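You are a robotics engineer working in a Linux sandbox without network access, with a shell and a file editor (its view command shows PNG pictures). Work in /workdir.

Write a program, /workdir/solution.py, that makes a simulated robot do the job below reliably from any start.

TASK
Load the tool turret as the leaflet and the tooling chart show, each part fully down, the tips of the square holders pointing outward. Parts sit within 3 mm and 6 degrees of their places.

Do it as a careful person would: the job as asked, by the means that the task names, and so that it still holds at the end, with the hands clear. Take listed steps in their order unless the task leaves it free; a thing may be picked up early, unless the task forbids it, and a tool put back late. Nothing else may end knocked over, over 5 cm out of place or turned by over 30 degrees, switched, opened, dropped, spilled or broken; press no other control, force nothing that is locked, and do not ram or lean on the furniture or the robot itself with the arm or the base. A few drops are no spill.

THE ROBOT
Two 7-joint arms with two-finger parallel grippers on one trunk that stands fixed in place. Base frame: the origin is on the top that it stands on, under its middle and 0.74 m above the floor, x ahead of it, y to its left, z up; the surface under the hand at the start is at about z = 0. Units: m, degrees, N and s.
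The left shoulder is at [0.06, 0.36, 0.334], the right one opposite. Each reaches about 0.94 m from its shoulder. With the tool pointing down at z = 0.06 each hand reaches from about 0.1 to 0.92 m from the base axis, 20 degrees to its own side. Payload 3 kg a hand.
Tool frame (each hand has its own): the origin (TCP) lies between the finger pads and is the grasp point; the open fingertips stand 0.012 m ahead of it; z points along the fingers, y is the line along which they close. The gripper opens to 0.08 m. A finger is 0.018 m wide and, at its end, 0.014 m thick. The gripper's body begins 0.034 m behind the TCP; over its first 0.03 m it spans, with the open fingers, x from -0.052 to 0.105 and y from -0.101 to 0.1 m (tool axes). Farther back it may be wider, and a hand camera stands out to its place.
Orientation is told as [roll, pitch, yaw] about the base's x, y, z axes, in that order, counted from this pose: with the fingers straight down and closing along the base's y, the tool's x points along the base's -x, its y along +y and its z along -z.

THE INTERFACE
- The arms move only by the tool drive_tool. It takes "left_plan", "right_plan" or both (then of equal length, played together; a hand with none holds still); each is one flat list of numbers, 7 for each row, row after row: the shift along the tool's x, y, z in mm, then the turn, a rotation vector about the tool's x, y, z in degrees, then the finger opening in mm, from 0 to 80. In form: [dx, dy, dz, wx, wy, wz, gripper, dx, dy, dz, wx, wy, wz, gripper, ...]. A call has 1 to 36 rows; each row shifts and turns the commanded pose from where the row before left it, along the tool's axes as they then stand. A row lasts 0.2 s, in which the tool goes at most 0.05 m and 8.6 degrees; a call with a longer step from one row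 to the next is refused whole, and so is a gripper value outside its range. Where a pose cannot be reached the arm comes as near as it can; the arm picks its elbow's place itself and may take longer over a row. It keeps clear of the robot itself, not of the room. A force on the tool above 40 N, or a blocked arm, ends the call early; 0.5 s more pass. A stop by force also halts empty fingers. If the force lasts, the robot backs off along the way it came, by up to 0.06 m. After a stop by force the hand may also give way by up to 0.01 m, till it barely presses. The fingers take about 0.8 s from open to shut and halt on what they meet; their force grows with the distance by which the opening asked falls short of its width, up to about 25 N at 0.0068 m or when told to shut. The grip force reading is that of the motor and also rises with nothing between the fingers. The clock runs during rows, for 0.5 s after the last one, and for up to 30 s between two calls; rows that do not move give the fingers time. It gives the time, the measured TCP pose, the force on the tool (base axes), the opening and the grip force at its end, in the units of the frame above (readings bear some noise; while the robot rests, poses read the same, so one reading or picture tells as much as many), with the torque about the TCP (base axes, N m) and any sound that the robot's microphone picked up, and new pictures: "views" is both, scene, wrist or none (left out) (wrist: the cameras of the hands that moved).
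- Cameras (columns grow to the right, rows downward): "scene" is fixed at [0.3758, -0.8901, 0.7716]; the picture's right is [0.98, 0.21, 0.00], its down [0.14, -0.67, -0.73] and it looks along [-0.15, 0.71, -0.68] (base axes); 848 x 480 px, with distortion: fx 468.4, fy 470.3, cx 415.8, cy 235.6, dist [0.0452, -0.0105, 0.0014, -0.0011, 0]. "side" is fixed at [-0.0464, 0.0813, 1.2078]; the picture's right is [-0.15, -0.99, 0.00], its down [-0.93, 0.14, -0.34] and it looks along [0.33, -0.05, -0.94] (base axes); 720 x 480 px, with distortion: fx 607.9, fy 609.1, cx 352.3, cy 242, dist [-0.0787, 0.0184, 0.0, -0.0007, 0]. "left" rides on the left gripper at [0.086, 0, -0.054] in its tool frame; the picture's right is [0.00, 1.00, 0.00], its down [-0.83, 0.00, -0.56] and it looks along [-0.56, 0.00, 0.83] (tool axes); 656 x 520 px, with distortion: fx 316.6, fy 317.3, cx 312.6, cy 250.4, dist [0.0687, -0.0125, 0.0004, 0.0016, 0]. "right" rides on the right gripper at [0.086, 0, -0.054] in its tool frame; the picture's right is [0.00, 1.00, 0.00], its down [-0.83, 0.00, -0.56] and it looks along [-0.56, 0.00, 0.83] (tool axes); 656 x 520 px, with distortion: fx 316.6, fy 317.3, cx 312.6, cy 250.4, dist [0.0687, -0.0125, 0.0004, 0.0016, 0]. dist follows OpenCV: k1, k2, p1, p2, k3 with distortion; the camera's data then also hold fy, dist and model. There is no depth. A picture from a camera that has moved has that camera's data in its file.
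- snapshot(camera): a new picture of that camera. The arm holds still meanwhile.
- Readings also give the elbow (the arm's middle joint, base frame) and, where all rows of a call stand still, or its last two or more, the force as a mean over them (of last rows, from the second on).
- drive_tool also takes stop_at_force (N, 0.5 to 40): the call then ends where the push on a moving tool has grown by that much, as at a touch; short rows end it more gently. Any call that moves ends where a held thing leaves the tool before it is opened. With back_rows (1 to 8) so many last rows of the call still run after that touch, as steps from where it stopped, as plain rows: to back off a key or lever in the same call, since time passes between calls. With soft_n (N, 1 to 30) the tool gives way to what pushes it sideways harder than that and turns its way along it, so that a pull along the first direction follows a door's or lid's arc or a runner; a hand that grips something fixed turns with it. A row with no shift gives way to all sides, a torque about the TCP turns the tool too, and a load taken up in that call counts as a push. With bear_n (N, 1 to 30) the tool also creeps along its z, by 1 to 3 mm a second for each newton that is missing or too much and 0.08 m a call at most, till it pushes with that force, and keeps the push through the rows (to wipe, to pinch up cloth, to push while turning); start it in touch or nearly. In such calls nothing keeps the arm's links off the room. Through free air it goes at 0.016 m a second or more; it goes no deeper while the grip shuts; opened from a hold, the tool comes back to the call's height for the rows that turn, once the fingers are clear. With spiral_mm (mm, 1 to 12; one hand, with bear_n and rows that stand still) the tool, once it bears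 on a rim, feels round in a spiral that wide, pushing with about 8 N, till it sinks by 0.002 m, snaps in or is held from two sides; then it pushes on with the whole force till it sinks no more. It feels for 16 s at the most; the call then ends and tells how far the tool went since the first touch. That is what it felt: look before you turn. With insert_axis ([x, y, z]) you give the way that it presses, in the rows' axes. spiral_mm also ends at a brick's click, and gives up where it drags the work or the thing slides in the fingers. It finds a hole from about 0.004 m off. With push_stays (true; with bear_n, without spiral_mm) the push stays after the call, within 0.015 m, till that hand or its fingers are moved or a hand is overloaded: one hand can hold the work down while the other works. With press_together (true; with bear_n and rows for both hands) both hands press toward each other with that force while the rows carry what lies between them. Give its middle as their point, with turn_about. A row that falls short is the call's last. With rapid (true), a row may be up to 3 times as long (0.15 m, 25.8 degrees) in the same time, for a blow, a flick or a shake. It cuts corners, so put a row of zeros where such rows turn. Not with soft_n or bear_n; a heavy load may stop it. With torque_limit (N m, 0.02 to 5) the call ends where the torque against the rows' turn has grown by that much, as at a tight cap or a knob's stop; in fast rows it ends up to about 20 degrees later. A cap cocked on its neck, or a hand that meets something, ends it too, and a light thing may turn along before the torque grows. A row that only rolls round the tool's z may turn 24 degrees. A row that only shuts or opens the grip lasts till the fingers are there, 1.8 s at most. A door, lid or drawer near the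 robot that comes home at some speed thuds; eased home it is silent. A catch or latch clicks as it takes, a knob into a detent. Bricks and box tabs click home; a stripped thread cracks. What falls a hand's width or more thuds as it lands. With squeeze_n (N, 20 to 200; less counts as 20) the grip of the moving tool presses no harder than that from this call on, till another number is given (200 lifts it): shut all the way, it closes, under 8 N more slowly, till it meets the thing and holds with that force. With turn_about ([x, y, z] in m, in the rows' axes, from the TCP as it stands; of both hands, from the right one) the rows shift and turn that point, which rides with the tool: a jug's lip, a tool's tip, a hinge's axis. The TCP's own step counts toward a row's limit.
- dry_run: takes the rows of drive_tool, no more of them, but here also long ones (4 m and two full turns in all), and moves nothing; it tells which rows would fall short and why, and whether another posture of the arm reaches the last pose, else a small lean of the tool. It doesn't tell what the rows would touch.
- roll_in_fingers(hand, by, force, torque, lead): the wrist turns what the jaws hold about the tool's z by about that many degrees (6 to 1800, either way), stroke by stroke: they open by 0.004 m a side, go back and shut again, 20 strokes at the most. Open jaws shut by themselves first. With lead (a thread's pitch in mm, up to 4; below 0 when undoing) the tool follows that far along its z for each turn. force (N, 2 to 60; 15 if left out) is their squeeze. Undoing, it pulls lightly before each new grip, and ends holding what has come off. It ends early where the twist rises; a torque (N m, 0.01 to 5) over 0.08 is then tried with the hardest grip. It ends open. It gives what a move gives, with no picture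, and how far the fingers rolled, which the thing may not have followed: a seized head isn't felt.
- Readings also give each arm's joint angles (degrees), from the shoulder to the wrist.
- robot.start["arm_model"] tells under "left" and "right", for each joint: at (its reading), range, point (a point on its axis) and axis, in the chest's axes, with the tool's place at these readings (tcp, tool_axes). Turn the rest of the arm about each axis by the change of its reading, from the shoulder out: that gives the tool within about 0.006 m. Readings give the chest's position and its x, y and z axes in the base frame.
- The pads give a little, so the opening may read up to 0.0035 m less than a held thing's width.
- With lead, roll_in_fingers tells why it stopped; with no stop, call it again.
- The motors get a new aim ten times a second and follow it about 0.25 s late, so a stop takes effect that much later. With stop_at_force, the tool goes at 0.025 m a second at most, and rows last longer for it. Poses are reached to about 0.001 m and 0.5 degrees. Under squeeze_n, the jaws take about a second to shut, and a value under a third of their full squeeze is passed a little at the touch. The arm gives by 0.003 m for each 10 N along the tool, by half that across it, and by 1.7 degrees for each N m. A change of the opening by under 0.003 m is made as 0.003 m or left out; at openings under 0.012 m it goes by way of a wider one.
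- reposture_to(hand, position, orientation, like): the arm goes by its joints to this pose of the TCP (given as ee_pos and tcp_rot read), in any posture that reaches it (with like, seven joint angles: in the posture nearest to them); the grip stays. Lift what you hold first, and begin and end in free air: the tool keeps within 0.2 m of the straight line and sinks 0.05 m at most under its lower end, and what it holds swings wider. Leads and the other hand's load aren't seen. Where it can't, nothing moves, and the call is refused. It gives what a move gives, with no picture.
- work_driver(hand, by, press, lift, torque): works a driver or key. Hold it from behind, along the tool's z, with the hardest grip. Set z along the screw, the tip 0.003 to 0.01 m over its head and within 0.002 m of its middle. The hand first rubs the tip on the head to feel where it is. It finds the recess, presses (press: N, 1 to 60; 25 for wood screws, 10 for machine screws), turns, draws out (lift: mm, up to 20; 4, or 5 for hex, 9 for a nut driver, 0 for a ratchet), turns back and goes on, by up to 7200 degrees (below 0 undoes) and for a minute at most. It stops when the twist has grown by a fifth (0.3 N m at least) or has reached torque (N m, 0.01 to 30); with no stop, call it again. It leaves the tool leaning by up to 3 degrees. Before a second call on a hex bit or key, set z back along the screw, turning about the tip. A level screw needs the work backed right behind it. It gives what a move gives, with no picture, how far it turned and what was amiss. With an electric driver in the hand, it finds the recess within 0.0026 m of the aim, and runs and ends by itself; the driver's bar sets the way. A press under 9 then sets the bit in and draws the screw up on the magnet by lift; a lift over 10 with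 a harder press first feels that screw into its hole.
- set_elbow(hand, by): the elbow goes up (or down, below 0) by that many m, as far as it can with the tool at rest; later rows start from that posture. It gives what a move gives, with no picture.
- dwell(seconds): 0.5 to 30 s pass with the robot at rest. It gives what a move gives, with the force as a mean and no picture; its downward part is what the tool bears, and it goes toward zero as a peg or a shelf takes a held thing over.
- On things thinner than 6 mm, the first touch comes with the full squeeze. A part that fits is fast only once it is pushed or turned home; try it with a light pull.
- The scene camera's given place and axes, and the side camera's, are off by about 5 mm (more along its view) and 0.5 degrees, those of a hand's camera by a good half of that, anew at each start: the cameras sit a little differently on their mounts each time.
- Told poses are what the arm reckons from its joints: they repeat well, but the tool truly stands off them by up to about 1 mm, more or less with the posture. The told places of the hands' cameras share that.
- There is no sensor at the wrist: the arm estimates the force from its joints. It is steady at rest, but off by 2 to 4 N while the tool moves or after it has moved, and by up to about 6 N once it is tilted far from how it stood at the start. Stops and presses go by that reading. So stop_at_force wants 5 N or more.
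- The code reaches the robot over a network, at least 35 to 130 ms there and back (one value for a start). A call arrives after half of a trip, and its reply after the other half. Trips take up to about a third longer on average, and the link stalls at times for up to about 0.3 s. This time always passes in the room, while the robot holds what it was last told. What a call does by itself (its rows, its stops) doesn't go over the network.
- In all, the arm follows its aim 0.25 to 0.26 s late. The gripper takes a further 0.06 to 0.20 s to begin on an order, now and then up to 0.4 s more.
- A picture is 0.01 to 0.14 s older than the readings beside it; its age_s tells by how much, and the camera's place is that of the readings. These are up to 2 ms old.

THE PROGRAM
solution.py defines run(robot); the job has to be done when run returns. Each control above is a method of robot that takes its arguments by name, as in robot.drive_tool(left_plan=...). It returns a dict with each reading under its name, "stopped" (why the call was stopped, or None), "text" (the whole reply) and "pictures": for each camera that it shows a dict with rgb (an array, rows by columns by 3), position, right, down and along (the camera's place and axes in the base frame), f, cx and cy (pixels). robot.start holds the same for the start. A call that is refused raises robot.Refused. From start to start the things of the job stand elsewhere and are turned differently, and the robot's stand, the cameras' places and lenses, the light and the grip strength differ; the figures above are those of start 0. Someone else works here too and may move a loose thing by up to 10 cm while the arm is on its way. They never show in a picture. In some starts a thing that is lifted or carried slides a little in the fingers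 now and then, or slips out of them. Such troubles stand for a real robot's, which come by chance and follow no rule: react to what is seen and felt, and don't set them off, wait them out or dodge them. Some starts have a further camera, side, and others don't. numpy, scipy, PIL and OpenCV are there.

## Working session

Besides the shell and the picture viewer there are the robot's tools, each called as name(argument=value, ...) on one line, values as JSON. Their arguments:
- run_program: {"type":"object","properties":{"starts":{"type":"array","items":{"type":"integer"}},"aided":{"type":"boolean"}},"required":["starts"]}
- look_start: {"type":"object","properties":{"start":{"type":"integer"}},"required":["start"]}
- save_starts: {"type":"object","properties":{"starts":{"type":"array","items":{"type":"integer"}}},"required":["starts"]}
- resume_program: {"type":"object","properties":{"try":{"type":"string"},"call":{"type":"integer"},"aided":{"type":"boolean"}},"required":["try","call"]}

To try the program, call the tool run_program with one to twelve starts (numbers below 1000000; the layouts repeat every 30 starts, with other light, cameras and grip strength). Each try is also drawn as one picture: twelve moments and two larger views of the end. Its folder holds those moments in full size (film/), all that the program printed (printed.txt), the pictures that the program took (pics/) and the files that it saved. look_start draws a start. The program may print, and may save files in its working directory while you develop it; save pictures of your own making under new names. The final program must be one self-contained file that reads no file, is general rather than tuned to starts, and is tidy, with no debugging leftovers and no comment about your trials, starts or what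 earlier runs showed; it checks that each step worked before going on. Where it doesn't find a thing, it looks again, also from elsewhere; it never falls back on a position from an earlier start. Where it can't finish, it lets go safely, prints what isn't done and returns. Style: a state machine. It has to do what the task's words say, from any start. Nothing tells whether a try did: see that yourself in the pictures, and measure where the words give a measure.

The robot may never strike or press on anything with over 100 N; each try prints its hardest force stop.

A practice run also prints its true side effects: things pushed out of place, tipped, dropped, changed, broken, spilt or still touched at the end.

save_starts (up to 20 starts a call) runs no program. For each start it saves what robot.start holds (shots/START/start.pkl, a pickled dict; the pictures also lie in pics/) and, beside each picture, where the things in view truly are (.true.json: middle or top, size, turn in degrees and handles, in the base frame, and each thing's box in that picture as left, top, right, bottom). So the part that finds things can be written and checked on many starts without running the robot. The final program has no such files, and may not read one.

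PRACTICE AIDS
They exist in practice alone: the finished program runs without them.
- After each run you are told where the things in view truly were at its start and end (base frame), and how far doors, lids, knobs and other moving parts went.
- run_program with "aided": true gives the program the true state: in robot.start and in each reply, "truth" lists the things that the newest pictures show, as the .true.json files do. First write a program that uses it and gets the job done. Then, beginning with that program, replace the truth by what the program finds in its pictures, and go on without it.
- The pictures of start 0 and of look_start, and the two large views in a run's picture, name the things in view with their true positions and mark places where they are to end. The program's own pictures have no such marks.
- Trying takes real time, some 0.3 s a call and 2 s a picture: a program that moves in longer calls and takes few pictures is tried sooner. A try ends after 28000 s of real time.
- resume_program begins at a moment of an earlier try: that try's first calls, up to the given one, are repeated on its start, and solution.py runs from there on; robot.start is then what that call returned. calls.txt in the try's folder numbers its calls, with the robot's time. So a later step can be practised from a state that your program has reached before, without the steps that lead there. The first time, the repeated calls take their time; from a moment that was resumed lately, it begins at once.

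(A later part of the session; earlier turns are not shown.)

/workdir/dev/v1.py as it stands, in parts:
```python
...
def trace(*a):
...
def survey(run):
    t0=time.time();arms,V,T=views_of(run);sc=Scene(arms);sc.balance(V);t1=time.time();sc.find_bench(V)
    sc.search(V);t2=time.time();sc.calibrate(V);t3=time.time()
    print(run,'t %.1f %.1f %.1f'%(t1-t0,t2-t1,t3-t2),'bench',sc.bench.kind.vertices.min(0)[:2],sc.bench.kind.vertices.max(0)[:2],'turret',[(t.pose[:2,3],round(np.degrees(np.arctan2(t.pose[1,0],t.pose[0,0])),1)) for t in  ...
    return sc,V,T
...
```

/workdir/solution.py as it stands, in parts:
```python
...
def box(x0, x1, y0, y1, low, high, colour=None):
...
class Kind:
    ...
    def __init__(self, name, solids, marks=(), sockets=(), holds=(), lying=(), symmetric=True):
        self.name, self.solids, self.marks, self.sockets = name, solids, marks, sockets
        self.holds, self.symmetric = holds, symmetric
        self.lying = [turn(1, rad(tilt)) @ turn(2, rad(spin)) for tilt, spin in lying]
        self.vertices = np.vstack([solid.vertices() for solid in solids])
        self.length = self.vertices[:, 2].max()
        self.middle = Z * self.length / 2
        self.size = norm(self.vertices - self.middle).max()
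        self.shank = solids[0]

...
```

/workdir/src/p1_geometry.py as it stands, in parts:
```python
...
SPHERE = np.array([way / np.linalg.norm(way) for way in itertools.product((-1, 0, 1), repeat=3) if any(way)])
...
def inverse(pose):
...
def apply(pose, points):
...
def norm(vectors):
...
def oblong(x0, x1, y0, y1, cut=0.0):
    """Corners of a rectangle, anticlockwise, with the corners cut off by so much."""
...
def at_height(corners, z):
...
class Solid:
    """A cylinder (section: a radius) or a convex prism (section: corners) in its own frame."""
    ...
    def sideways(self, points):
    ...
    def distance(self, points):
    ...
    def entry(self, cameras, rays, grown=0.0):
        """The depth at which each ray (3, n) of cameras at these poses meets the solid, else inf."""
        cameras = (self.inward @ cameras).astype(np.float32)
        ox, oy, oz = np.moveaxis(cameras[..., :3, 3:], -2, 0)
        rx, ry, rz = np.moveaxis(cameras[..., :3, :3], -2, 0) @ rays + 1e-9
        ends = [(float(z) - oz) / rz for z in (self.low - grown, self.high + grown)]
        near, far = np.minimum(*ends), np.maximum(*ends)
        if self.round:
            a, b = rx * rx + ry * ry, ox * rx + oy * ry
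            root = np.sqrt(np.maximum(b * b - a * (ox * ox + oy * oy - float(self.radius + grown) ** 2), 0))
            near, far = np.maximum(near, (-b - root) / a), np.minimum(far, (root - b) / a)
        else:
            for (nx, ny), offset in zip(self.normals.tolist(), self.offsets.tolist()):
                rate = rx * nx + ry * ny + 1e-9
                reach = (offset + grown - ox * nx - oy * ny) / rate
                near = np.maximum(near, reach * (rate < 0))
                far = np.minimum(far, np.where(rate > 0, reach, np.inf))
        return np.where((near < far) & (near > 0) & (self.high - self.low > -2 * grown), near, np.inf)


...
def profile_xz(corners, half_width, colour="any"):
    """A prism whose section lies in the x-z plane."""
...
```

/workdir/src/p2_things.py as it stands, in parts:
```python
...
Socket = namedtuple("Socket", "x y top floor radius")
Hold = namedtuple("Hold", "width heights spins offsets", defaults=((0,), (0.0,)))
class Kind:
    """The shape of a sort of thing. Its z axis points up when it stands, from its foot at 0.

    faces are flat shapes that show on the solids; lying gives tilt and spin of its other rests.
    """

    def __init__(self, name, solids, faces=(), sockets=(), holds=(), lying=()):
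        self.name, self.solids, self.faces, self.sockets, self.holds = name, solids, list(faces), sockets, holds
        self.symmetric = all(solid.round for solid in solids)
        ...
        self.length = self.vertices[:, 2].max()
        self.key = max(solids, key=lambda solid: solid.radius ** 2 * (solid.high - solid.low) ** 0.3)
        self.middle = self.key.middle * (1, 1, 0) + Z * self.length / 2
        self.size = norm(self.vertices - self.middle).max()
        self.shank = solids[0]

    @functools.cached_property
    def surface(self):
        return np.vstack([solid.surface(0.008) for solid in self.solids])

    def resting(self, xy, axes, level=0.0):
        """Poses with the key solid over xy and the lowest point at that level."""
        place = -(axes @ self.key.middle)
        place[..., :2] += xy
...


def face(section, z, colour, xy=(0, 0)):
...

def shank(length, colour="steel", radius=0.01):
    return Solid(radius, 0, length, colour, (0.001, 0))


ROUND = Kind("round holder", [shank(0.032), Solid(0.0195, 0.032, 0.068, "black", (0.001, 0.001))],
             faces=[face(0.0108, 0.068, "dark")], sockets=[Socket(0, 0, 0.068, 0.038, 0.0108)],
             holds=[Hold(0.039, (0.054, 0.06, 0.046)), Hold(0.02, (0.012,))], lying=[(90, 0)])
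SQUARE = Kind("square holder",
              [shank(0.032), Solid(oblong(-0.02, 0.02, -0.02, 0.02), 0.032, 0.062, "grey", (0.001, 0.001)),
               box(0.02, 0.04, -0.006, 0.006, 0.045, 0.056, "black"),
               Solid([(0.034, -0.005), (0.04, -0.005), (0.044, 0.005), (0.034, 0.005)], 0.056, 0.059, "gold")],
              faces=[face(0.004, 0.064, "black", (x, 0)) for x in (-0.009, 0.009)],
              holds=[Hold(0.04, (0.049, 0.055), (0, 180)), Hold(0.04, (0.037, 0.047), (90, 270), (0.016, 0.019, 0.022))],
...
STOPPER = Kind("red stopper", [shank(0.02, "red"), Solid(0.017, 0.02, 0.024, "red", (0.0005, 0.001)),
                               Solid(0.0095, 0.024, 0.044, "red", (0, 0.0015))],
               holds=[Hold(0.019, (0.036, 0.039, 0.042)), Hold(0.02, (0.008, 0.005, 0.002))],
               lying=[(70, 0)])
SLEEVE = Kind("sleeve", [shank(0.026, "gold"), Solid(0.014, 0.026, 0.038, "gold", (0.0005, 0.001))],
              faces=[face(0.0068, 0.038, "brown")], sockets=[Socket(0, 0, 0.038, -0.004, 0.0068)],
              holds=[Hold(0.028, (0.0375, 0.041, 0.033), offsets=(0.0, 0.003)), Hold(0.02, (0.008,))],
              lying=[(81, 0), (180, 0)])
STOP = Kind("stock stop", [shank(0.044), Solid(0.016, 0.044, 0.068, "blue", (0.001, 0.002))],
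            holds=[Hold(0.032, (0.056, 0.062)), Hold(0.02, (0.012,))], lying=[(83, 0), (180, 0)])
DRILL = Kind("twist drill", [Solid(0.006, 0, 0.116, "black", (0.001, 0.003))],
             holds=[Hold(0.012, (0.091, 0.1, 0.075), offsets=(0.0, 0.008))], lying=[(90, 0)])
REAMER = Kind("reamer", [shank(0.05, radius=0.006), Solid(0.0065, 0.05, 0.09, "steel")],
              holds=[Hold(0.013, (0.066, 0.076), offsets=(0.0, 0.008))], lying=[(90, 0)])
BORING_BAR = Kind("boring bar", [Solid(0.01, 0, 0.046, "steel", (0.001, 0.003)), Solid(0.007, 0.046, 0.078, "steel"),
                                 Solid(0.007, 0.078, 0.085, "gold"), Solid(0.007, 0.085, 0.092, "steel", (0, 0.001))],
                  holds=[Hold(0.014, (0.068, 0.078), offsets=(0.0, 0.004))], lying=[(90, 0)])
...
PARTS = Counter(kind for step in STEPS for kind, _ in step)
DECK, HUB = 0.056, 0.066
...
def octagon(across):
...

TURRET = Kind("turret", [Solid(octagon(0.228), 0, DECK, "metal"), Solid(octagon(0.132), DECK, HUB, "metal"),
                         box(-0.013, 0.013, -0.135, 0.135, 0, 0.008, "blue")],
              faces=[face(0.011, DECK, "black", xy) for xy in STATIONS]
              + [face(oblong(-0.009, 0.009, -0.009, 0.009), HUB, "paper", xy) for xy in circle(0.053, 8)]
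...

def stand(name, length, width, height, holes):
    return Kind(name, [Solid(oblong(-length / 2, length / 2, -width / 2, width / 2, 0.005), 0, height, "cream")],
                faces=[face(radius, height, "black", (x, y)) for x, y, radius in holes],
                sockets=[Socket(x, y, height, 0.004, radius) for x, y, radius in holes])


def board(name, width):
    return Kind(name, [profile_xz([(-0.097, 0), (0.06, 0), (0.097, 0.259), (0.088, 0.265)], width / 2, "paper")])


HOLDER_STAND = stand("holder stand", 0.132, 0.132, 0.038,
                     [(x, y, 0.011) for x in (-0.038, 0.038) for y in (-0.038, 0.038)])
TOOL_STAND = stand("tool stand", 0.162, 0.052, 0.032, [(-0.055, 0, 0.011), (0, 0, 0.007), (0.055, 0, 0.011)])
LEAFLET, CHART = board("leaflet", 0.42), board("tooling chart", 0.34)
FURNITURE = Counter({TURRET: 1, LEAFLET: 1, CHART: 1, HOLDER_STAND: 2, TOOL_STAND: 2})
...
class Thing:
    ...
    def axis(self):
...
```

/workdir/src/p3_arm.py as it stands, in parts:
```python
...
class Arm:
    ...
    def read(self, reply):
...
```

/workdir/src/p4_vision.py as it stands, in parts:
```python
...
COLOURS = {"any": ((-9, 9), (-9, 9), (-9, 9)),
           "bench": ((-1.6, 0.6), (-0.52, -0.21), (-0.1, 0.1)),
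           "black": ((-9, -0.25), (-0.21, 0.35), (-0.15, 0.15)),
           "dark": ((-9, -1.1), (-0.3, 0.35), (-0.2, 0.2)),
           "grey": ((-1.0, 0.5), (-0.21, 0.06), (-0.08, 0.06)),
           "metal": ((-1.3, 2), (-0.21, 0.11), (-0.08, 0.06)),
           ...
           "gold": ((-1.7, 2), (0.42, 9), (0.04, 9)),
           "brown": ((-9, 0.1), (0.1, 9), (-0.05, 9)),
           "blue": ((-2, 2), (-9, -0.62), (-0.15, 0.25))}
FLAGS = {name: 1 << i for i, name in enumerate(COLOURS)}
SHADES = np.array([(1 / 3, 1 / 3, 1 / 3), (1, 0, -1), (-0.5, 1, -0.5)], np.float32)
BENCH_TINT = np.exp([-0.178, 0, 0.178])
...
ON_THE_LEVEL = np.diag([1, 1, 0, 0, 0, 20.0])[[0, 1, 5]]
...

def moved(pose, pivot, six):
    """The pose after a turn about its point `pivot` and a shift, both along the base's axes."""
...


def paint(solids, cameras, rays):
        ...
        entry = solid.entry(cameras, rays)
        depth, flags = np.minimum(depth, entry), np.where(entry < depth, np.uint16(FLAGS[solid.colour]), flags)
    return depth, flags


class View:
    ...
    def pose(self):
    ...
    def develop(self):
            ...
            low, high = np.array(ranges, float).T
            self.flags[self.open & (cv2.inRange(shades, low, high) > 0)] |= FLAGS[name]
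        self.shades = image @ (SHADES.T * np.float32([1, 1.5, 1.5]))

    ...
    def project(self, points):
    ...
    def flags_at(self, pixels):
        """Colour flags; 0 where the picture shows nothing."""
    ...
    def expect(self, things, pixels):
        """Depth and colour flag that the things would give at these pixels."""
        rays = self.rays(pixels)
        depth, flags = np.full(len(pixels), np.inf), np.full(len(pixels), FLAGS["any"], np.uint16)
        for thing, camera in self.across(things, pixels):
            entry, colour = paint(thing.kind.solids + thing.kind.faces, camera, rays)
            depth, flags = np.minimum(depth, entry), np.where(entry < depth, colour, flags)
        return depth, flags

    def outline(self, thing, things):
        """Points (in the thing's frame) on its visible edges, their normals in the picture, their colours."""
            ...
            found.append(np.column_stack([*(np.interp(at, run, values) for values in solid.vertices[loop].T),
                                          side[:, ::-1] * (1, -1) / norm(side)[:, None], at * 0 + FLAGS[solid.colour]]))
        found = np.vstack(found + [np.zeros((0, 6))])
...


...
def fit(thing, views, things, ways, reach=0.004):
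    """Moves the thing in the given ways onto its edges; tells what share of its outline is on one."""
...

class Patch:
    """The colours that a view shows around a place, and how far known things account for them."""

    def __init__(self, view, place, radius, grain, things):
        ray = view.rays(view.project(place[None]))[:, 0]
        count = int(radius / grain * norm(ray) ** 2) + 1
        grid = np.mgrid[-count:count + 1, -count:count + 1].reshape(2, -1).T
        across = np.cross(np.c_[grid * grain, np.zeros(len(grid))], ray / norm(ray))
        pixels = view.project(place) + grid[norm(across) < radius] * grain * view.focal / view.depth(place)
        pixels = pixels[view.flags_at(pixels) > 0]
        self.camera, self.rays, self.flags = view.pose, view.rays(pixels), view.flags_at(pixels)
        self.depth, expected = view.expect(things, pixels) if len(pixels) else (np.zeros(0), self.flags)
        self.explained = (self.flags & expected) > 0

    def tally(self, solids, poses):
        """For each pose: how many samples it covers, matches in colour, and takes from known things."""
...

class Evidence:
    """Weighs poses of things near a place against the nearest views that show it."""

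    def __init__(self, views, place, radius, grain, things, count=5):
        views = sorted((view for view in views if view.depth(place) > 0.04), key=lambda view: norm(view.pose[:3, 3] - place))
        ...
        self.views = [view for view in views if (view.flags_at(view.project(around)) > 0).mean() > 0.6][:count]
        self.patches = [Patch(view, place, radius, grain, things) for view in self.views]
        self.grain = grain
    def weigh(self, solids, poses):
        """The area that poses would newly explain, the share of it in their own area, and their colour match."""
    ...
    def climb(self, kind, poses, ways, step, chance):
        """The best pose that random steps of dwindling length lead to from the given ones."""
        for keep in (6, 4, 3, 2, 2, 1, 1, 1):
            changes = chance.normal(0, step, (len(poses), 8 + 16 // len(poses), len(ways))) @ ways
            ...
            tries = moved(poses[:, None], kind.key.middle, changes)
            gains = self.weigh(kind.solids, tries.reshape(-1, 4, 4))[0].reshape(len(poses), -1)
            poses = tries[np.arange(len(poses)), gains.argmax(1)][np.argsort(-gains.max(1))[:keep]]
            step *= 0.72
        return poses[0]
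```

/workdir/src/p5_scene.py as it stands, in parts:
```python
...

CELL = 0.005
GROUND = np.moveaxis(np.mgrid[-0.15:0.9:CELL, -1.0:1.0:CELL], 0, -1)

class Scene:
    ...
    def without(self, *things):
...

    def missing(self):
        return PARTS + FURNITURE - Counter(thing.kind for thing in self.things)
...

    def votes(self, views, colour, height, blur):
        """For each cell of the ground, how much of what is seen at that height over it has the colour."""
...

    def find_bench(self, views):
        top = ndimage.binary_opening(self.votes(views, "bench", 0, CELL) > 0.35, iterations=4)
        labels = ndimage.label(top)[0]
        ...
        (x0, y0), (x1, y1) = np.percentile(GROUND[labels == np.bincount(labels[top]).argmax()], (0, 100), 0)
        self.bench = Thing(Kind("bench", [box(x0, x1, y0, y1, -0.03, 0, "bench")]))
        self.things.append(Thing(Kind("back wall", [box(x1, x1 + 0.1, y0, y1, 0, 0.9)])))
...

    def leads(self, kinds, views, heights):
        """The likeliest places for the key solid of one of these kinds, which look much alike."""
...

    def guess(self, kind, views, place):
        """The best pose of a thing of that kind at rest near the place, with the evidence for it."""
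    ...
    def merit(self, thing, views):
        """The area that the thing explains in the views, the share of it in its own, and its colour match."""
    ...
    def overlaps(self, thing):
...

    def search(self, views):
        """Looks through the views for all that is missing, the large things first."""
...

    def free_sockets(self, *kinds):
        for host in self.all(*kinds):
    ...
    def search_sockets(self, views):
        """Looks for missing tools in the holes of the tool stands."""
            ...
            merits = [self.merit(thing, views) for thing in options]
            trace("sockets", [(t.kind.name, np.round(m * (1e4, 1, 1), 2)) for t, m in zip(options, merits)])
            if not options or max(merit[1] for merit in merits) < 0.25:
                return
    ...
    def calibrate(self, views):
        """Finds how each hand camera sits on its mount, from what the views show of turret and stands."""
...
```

View /workdir/view/a.png

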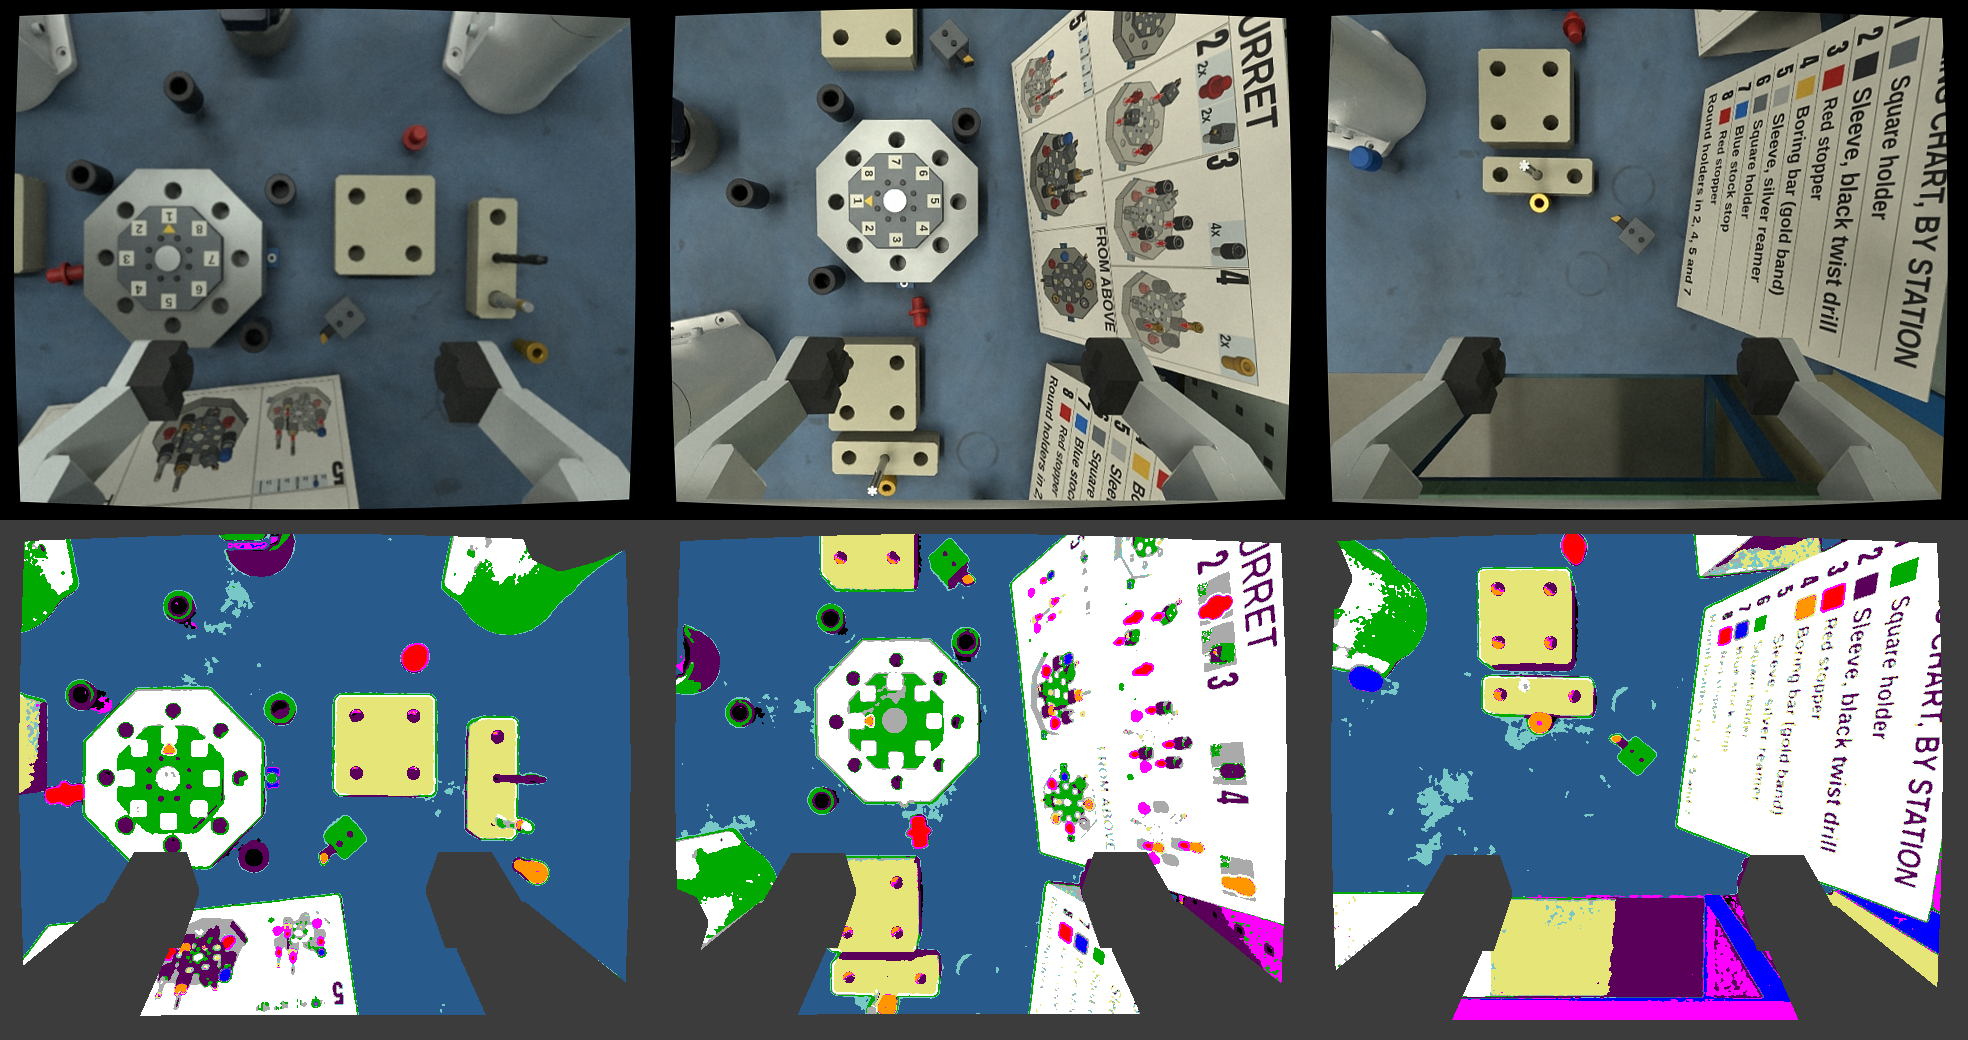

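```bash
cd /workdir; python - <<'E'
def sub(f,*pairs):
    s=open(f).read()
    for a,b in pairs:
        assert a in s,(f,a)
        s=s.replace(a,b)
    open(f,'w').write(s)
open('dev/ed.py','w').write('''def sub(f,*pairs):
    f='/workdir/src/'+f if not f.startswith('/') else f
    s=open(f).read()
    for a,b in pairs:
        assert s.count(a)==1,(f,s.count(a),a)
        s=s.replace(a,b)
    open(f,'w').write(s)
def block(f,start,end,new):
    """replace from the text start up to (not including) the text end"""
    f='/workdir/src/'+f if not f.startswith('/') else f
    s=open(f).read();assert s.count(start)==1,(s.count(start),start)
    a=s.index(start);b=s.index(end,a+len(start)) if end else len(s)
    open(f,'w').write(s[:a]+new+s[b:])
''')
E
cd dev; python - <<'E'
from ed import *
sub('p1_geometry.py',("rate = rx * nx + ry * ny + 1e-9","rate = rx * nx + ry * ny + 3e-13"))
sub('p2_things.py',
("""    faces are flat shapes that show on the solids; lying gives tilt and spin of its other rests.""","""    key is the solid that shows best, faces are flat shapes on the solids, and lying gives tilt and
    spin of the other ways in which it can rest."""),
("def __init__(self, name, solids, faces=(),","def __init__(self, name, solids, key=0, faces=(),"),
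("        self.key = max(solids, key=lambda solid: solid.radius ** 2 * (solid.high - solid.low) ** 0.3)\n        self.middle = self.key.middle * (1, 1, 0) + Z * self.length / 2\n","        self.middle = Z * self.length / 2\n"),
("        self.shank = solids[0]\n","        self.shank, self.key = solids[0], solids[key]\n"),
('def shank(length, colour="steel", radius=0.01):','def shank(length, colour="steel bench dark", radius=0.01):'),
("""Solid(0.0195, 0.032, 0.068, "black", (0.001, 0.001))],
             faces=[face(0.0108, 0.068, "dark")], sockets=""","""Solid(0.0195, 0.032, 0.068, "black dark", (0.001, 0.001))], 1,
             faces=[face(0.0188, 0.0679, "black sheen"), face(0.0108, 0.068, "dark")],
             sockets="""),
("""0.032, 0.062, "grey", (0.001, 0.001)),""","""0.032, 0.062, "grey black", (0.001, 0.001)),"""),
("""0.056, 0.059, "gold")],
              faces=[face(0.004, 0.064, "black", (x, 0)) for x in (-0.009, 0.009)],""","""0.056, 0.059, "gold")], 1,
              faces=[face(oblong(-0.019, 0.019, -0.019, 0.019), 0.062, "grey")]
              + [face(0.004, 0.064, "black", (x, 0)) for x in (-0.009, 0.009)],"""),
("""(0, 0.0015))],
               holds=[Hold(0.019""","""(0, 0.0015))], 1,
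               holds=[Hold(0.019"""),
("""(0.0005, 0.001))],
              faces=[face(0.0068""","""(0.0005, 0.001))], 1,
              faces=[face(0.0068"""),
(""""blue", (0.001, 0.002))],""",""""blue", (0.001, 0.002))], 1,"""),
("""[shank(0.05, radius=0.006), Solid(0.0065, 0.05, 0.09, "steel")],""","""[shank(0.05, "steel cream", 0.006), Solid(0.0065, 0.05, 0.09, "steel black")],"""),
("""[Solid(0.01, 0, 0.046, "steel", (0.001, 0.003)),""","""[Solid(0.01, 0, 0.046, "steel cream", (0.001, 0.003)),"""),
("""faces=[face(0.011, DECK, "black", xy)""","""faces=[face(0.011, DECK, "black grey", xy)"""),
("""0, height, "cream")],
                faces=[face(radius, height, "black", (x, y))""","""0, height, "cream brown")],
                faces=[face(radius, height, "brown black", (x, y))"""),
('''Solid(octagon(0.228), 0, DECK, "metal")''','''Solid(octagon(0.228), 0, DECK, "metal dark")'''),
)
sub('p4_vision.py',
("""           "grey": (""","""           "sheen": ((-1.2, 0.05), (-0.15, 0.1), (-0.08, 0.06)),
           "grey": ("""),
(""""grey": ((-1.0, 0.5),""",""""grey": ((-0.6, 0.6),"""),
(""""dark": ((-9, -1.1), (-0.3, 0.35), (-0.2, 0.2)),""",""""dark": ((-9, -1.0), (-0.36, 0.35), (-0.2, 0.2)),"""),
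(""""bench": ((-1.6, 0.6),""",""""bench": ((-1.3, 0.6),"""),
(""""brown": ((-9, 0.1), (0.1, 9), (-0.05, 9)),""",""""brown": ((-9, 0.0), (0.08, 9), (-0.05, 9)),"""),
("""FLAGS = {name: 1 << i for i, name in enumerate(COLOURS)}
""",""),
("""def moved(pose""",'''@functools.cache
def flag(colours):
    """The bits that stand for the colours named."""
    return np.uint16(sum(1 << list(COLOURS).index(name) for name in colours.split()))


def moved(pose'''),
("np.uint16(FLAGS[solid.colour])","flag(solid.colour)"),("|= FLAGS[name]","|= flag(name)"),('FLAGS["any"], np.uint16)','flag("any"))'),("FLAGS[solid.colour]]","flag(solid.colour)]"))
block('p4_vision.py',"class Patch:","    def tally",'''class Patch:
    """The colours that a view shows around a place, and how far known things account for them."""

    def __init__(self, view, place, radius, grain, things):
        rim = np.clip(view.project(place + 1.1 * radius * SPHERE), 0, view.size)
        stride = grain * view.focal[0] / view.depth(place)
        pixels = np.stack(np.meshgrid(*map(np.arange, rim.min(0), rim.max(0), (stride, stride))), -1).reshape(-1, 2)
        rays, local = view.rays(pixels).T, apply(inverse(view.pose), place[None])
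        pixels = pixels[(norm(np.cross(rays, local)) < radius * norm(rays)) & (view.flags_at(pixels) > 0)]
        self.camera, self.rays, self.flags = view.pose, view.rays(pixels), view.flags_at(pixels)
        self.depth, expected = view.expect(things, pixels) if len(pixels) else (np.zeros(0), self.flags)
        self.explained = (self.flags & expected) > 0

''')
block('p4_vision.py',"    def __init__(self, views, place, radius, grain, things, count=5):","        self.patches =",'''    def __init__(self, views, place, radius, grain, things, count):
        around = place + min(radius / 2, 0.15) * SPHERE
        shown = {view: (view.flags_at(view.project(around)) > 0).mean() for view in views if view.depth(place) > 0.04}
        self.views = sorted((view for view in shown if shown[view] > 0.3),
                            key=lambda view: norm(view.pose[:3, 3] - place) / shown[view])[:count]
''')
sub('p4_vision.py',("for keep in (6, 4, 3, 2, 2, 1, 1, 1):","for keep in (6, 4, 3, 2, 2, 2, 1, 1, 1, 1):"),("step *= 0.72","step *= 0.76"),
("gains = self.weigh(kind.solids, tries","gains = self.weigh(kind.solids + kind.faces[:2] * (kind in PARTS), tries"))
block('p5_scene.py',"    def votes(self","    def find_bench",'''    def votes(self, views, colour, heights, blur):
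        """For cells at these heights: how much of what is seen there has the colour, with no known cause."""
        seen, agreed = np.zeros((2, len(heights), GROUND.size // 2), np.float32)
        for view in views:
            coarse = np.moveaxis(np.mgrid[0:view.size[0] + 4:4, 0:view.size[1] + 4:4], 0, -1)
            depth, expected = (values.reshape(coarse.shape[:2]) for values in view.expect(self.scenery(), coarse.reshape(-1, 2)))
            for layer, height in enumerate(heights):
                places = at_height(GROUND.reshape(-1, 2), height)
                pixels = view.project(places)
                shown = np.flatnonzero(view.flags_at(pixels))
                flags, cells = view.flags_at(pixels[shown]), tuple((pixels[shown] / 4 + 0.5).astype(int).T)
                clear = depth[cells] > view.depth(places[shown])
                news = (flags & expected[cells] == 0) | (self.bench is None)
                seen[layer, shown] += clear & (news | (expected[cells] != flag("any")))
                agreed[layer, shown] += clear & news & (flags & flag(colour) > 0)
        seen, agreed = ndimage.gaussian_filter(np.reshape([seen, agreed], (2, -1, *GROUND.shape[:2])), blur / CELL, axes=(2, 3))
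        return agreed / (seen + 0.5)

''')
sub('p5_scene.py',('self.votes(views, "bench", 0, CELL) > 0.35','self.votes(views, "bench", [0], CELL)[0] > 0.35'),
("    def missing(self):",'''    def scenery(self, *ignored):
        return self.without(*ignored) + ([self.bench] if self.bench else [])

    def missing(self):'''))
block('p5_scene.py',"    def leads(self","    def guess",'''    def leads(self, kind, views):
        """The likeliest places for the key solid of a thing of that kind."""
        heights = [0.012, 0.028, 0.044, 0.06, 0.078] if kind in PARTS else [min(kind.length, DECK) - 0.002]
        blur = np.clip(kind.key.radius * 0.4, CELL * 0.6, 0.035)
        votes = self.votes(views, kind.key.colour.split()[0], heights, blur) * (self.bench.kind.key.sideways(GROUND) < 0)
        best = votes.max(0)
        peaks = (best == ndimage.maximum_filter(best, int(3 * blur / CELL) + 3)) & (best > 0.18)
        places = np.c_[GROUND[peaks], np.array(heights)[votes.argmax(0)[peaks]]]
        return places[np.argsort(-best[peaks])[:12]]

    def evidence(self, kind, views, place, spread, ignored=(), fineness=1):
        grain = np.sqrt(kind.size * min(kind.key.radius, kind.size)) / 9 / fineness
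        return Evidence(views, place, kind.size + spread, grain, self.scenery(*ignored), 5 if kind.size < 0.045 else 8)

''')
block('p5_scene.py',"    def search(self, views):","    def free_sockets",'''    def search_furniture(self, views):
        for kind in FURNITURE:
            self.search_at_rest(kind, views)

    def search_parts(self, views):
        self.search_sockets(views)
        for kind in (ROUND, SQUARE, STOP, STOPPER, SLEEVE, DRILL, BORING_BAR, REAMER):
            self.search_at_rest(kind, views)

    def search_at_rest(self, kind, views):
        """Follows the leads for a missing kind; the kinds that look like it compete for each."""
        rivals = next((group for group in LOOK_ALIKE if kind in group), [kind])
        for place in self.leads(kind, views) if self.missing()[kind] else ():
            if not self.missing()[kind] or min(thing.distance(place[None])[0] for thing in self.things) < 0.002:
                continue
            guesses = [self.guess(rival, views, place) for rival in rivals if self.missing()[rival]]
            merits = [self.merit(*guess) for guess in guesses]
            best = np.argmax([merit[0] for merit in merits])
            thing, near = guesses[best]
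            trace("lead", np.round(place, 3), *[(g[0].kind.name[:7], np.round(g[0].middle, 3).tolist(), round(float(g[0].axis[2]), 2), np.round(m * (1e4, 1, 1), 2).tolist()) for g, m in zip(guesses, merits)])
            if merits[best][1] > 0.3 and merits[best][2] > 0.6 and not self.overlaps(thing):
                fit(thing, near, self.things, ON_THE_LEVEL, 0.006)
                self.things.append(thing)

''')
sub('p5_scene.py',("CELL = 0.005\n","LOOK_ALIKE = [(LEAFLET, CHART), (ROUND, SQUARE), (BORING_BAR, REAMER)]\nCELL = 0.005\n"),
("""trace("sockets", [(t.kind.name, np.round(m * (1e4, 1, 1), 2)) for""","""trace("sockets", [(t.kind.name[:3], np.round(m * (1e4, 1, 1), 2).tolist()) for"""),
("max(merit[1] for merit in merits) < 0.25","max(merit[1] for merit in merits) < 0.15"))
sub('/workdir/dev/v1.py',("sc.search(V);t2=time.time();sc.calibrate(V);t3=time.time()","sc.search_furniture(V);sc.calibrate(V);t2=time.time();sc.search_parts(V);t3=time.time()"))
E
python v1.py 008_start22 2>&1 | cut -c1-230
```

```text
lead [ 0.355 -0.095  0.054] ('turret', [0.338, -0.098, 0.033], 1.0, [3577.68, 0.94, 0.96])
lead [0.615 0.045 0.054] ('leaflet', [0.621, -0.078, 0.133], 1.0, [851.81, 0.42, 0.74]) ('tooling', [0.626, -0.043, 0.133], 1.0, [751.15, 0.44, 0.76])
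lead [ 0.59  -0.6    0.054] ('tooling', [0.636, -0.521, 0.132], 1.0, [322.01, 0.33, 0.82])
lead [ 0.295 -0.39   0.036] ('holder ', [0.295, -0.379, 0.019], 1.0, [1446.86, 0.92, 0.93])
lead [0.295 0.175 0.036] ('holder ', [0.295, 0.175, 0.019], 1.0, [1415.94, 0.94, 0.94])
lead [ 0.305 -0.47   0.03 ] ('tool st', [0.31, -0.487, 0.016], 1.0, [654.02, 0.89, 0.89])
lead [0.335 0.325 0.03 ] ('tool st', [0.339, 0.329, 0.016], 1.0, [745.19, 0.86, 0.87])
sockets [('bor', [-38.35, -0.62, 0.31]), ('twi', [-25.93, -0.46, 0.03]), ('rea', [10.35, 0.33, 0.72]), ('bor', [-32.8, -0.58, 0.34]), ('bor', [29.61, 0.57, 0.85]), ('twi', [3.18, 0.11, 0.73]), ('rea', [2.15, 0.09, 0.77]), ('bor', 
sockets [('twi', [-25.93, -0.46, 0.03]), ('rea', [10.35, 0.33, 0.72]), ('twi', [3.18, 0.11, 0.73]), ('rea', [2.15, 0.09, 0.77])]
sockets [('twi', [3.18, 0.11, 0.73])]
lead [0.44  0.005 0.06 ] ('round h', [0.437, 0.007, 0.034], 1.0, [60.43, 0.66, 0.85]) ('square ', [0.435, 0.013, 0.02], 0.0, [50.79, 0.3, 0.73])
lead [0.255 0.04  0.06 ] ('round h', [0.254, 0.039, 0.034], 1.0, [44.15, 0.55, 0.75]) ('square ', [0.261, 0.049, 0.02], 0.0, [22.79, 0.16, 0.68])
lead [ 0.125 -0.09   0.06 ] ('round h', [0.127, -0.088, 0.034], 1.0, [49.42, 0.5, 0.75]) ('square ', [0.132, -0.097, 0.02], 0.0, [4.74, 0.08, 0.62])
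lead [ 0.235 -0.21   0.06 ] ('round h', [0.238, -0.21, 0.034], 1.0, [58.28, 0.6, 0.82]) ('square ', [0.238, -0.21, 0.031], 1.0, [-56.1, -0.14, 0.31])
lead [0.415 0.12  0.044] ('square ', [0.415, 0.12, 0.031], 1.0, [170.09, 0.77, 0.87])
lead [ 0.46  -0.58   0.044] ('square ', [0.459, -0.576, 0.031], 1.0, [35.14, 0.73, 0.84])
lead [ 0.08 -0.47  0.06] ('stock s', [0.079, -0.472, 0.034], 1.0, [49.04, 0.6, 0.87])
lead [0.175 0.22  0.028] ('red sto', [0.174, 0.219, 0.022], 1.0, [48.58, 0.92, 0.92])
lead [ 0.365 -0.265  0.012] ('red sto', [0.364, -0.265, 0.017], 0.34, [51.91, 0.94, 0.94])
lead [0.465 0.38  0.028] ('sleeve', [0.465, 0.378, 0.019], 1.0, [42.62, 0.86, 0.86])
lead [ 0.315 -0.525  0.012] ('sleeve', [0.316, -0.528, 0.019], 1.0, [29.78, 0.79, 0.9])
lead [ 0.57  -0.095  0.078] ('twist d', [0.558, -0.078, 0.058], 1.0, [13.27, 0.44, 0.48])
lead [ 0.555 -0.025  0.078] ('twist d', [0.56, -0.033, 0.058], 1.0, [15.59, 0.38, 0.44])
lead [ 0.58  -0.07   0.078] ('twist d', [0.547, -0.05, 0.058], 1.0, [11.03, 0.36, 0.42])
lead [ 0.55  -0.085  0.044] ('twist d', [0.558, -0.078, 0.058], 1.0, [14.41, 0.45, 0.49])
lead [ 0.57  -0.04   0.078] ('twist d', [0.559, -0.034, 0.058], 1.0, [14.97, 0.37, 0.43])
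lead [ 0.545 -0.05   0.044] ('twist d', [0.547, -0.051, 0.058], 1.0, [16.24, 0.39, 0.44])
lead [ 0.555 -0.065  0.044] ('twist d', [0.548, -0.051, 0.058], 1.0, [15.77, 0.38, 0.44])
lead [0.675 0.6   0.012] ('twist d', [0.687, 0.604, 0.006], 0.0, [9.5, 0.4, 0.94])
008_start22 t 0.8 4.1 19.8 bench [-0.065 -0.8  ] [0.775 0.605] turret [(array([ 0.34, -0.1 ]), np.float64(-0.0))] [ 0.4 -0.6  0.3 -0.2 -0.2 -0.2] [ 1.6  1.2 -3.7 -0.  -0.1 -0.2]
     sleeve [ 0.316 -0.526  0.02 ] err [ 0.1 -2.6 -1. ] tilt 0 8 dyaw 0
     twist drill [0.338 0.328 0.062] err [345.8 276.8 -56. ] tilt 90 0 dyaw 0
     tooling chart [ 0.64  -0.53   0.133] err [ 2.1  1.5 -0.5] tilt 0 0 dyaw -5.2
   median err 0.8 missing {}
```

```bash
cd /workdir/dev; python - <<'E'
from ed import *
block('p2_things.py',"def stand(name","HOLDER_STAND =",'''def stand(name, length, width, height, holes):
    top = oblong(-length / 2, length / 2, -width / 2, width / 2, 0.004)
    return Kind(name, [Solid(top, 0, height, "cream brown")],
                faces=[face(top, height - 0.0001, "cream")] + [face(r, height, "brown black", (x, y)) for x, y, r in holes],
                sockets=[Socket(x, y, height, 0.004, r) for x, y, r in holes])


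def board(name, width):
    return Kind(name, [profile_xz([(-0.097, 0), (0.06, 0), (0.097, 0.259), (0.088, 0.265)], width / 2, "paper")])


''')
sub('p4_vision.py',("""            depth, flags = np.minimum(depth, entry), np.where(entry < depth, colour, flags)
        return depth, flags

    def outline""","""            colour = flag("any") if thing.kind in (LEAFLET, CHART) else colour
            depth, flags = np.minimum(depth, entry), np.where(entry < depth, colour, flags)
        return depth, flags

    def outline"""))
sub('p5_scene.py',('[box(x0, x1, y0, y1, -0.03, 0, "bench")]','[box(x0 + 0.015, x1 - 0.015, y0 + 0.015, y1 - 0.015, -0.001, 0, "bench")]'),
("fit(thing, near, self.things, ON_THE_LEVEL, 0.006)","fit(thing, near, self.things, ON_THE_LEVEL, 0.004 + 0.05 * thing.kind.size)"),
("merits[best][1] > 0.3 and merits[best][2] > 0.6","merits[best][1] > (0.3 if kind in PARTS else 0.15) and merits[best][2] > 0.6"))
E
python v1.py 008_start22 2>&1 | tail -4 | cut -c1-230
```

```text
     sleeve [ 0.316 -0.526  0.02 ] err [ 0.1 -2.7 -1. ] tilt 0 8 dyaw 0
     leaflet [ 0.626 -0.081  0.133] err [   9.  -406.6   -0.5] tilt 0 0 dyaw 179.7
     tooling chart [ 0.64  -0.53   0.133] err [-52.8 480.1  -0.5] tilt 0 0 dyaw -167.6
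   median err 0.8 missing {}
```

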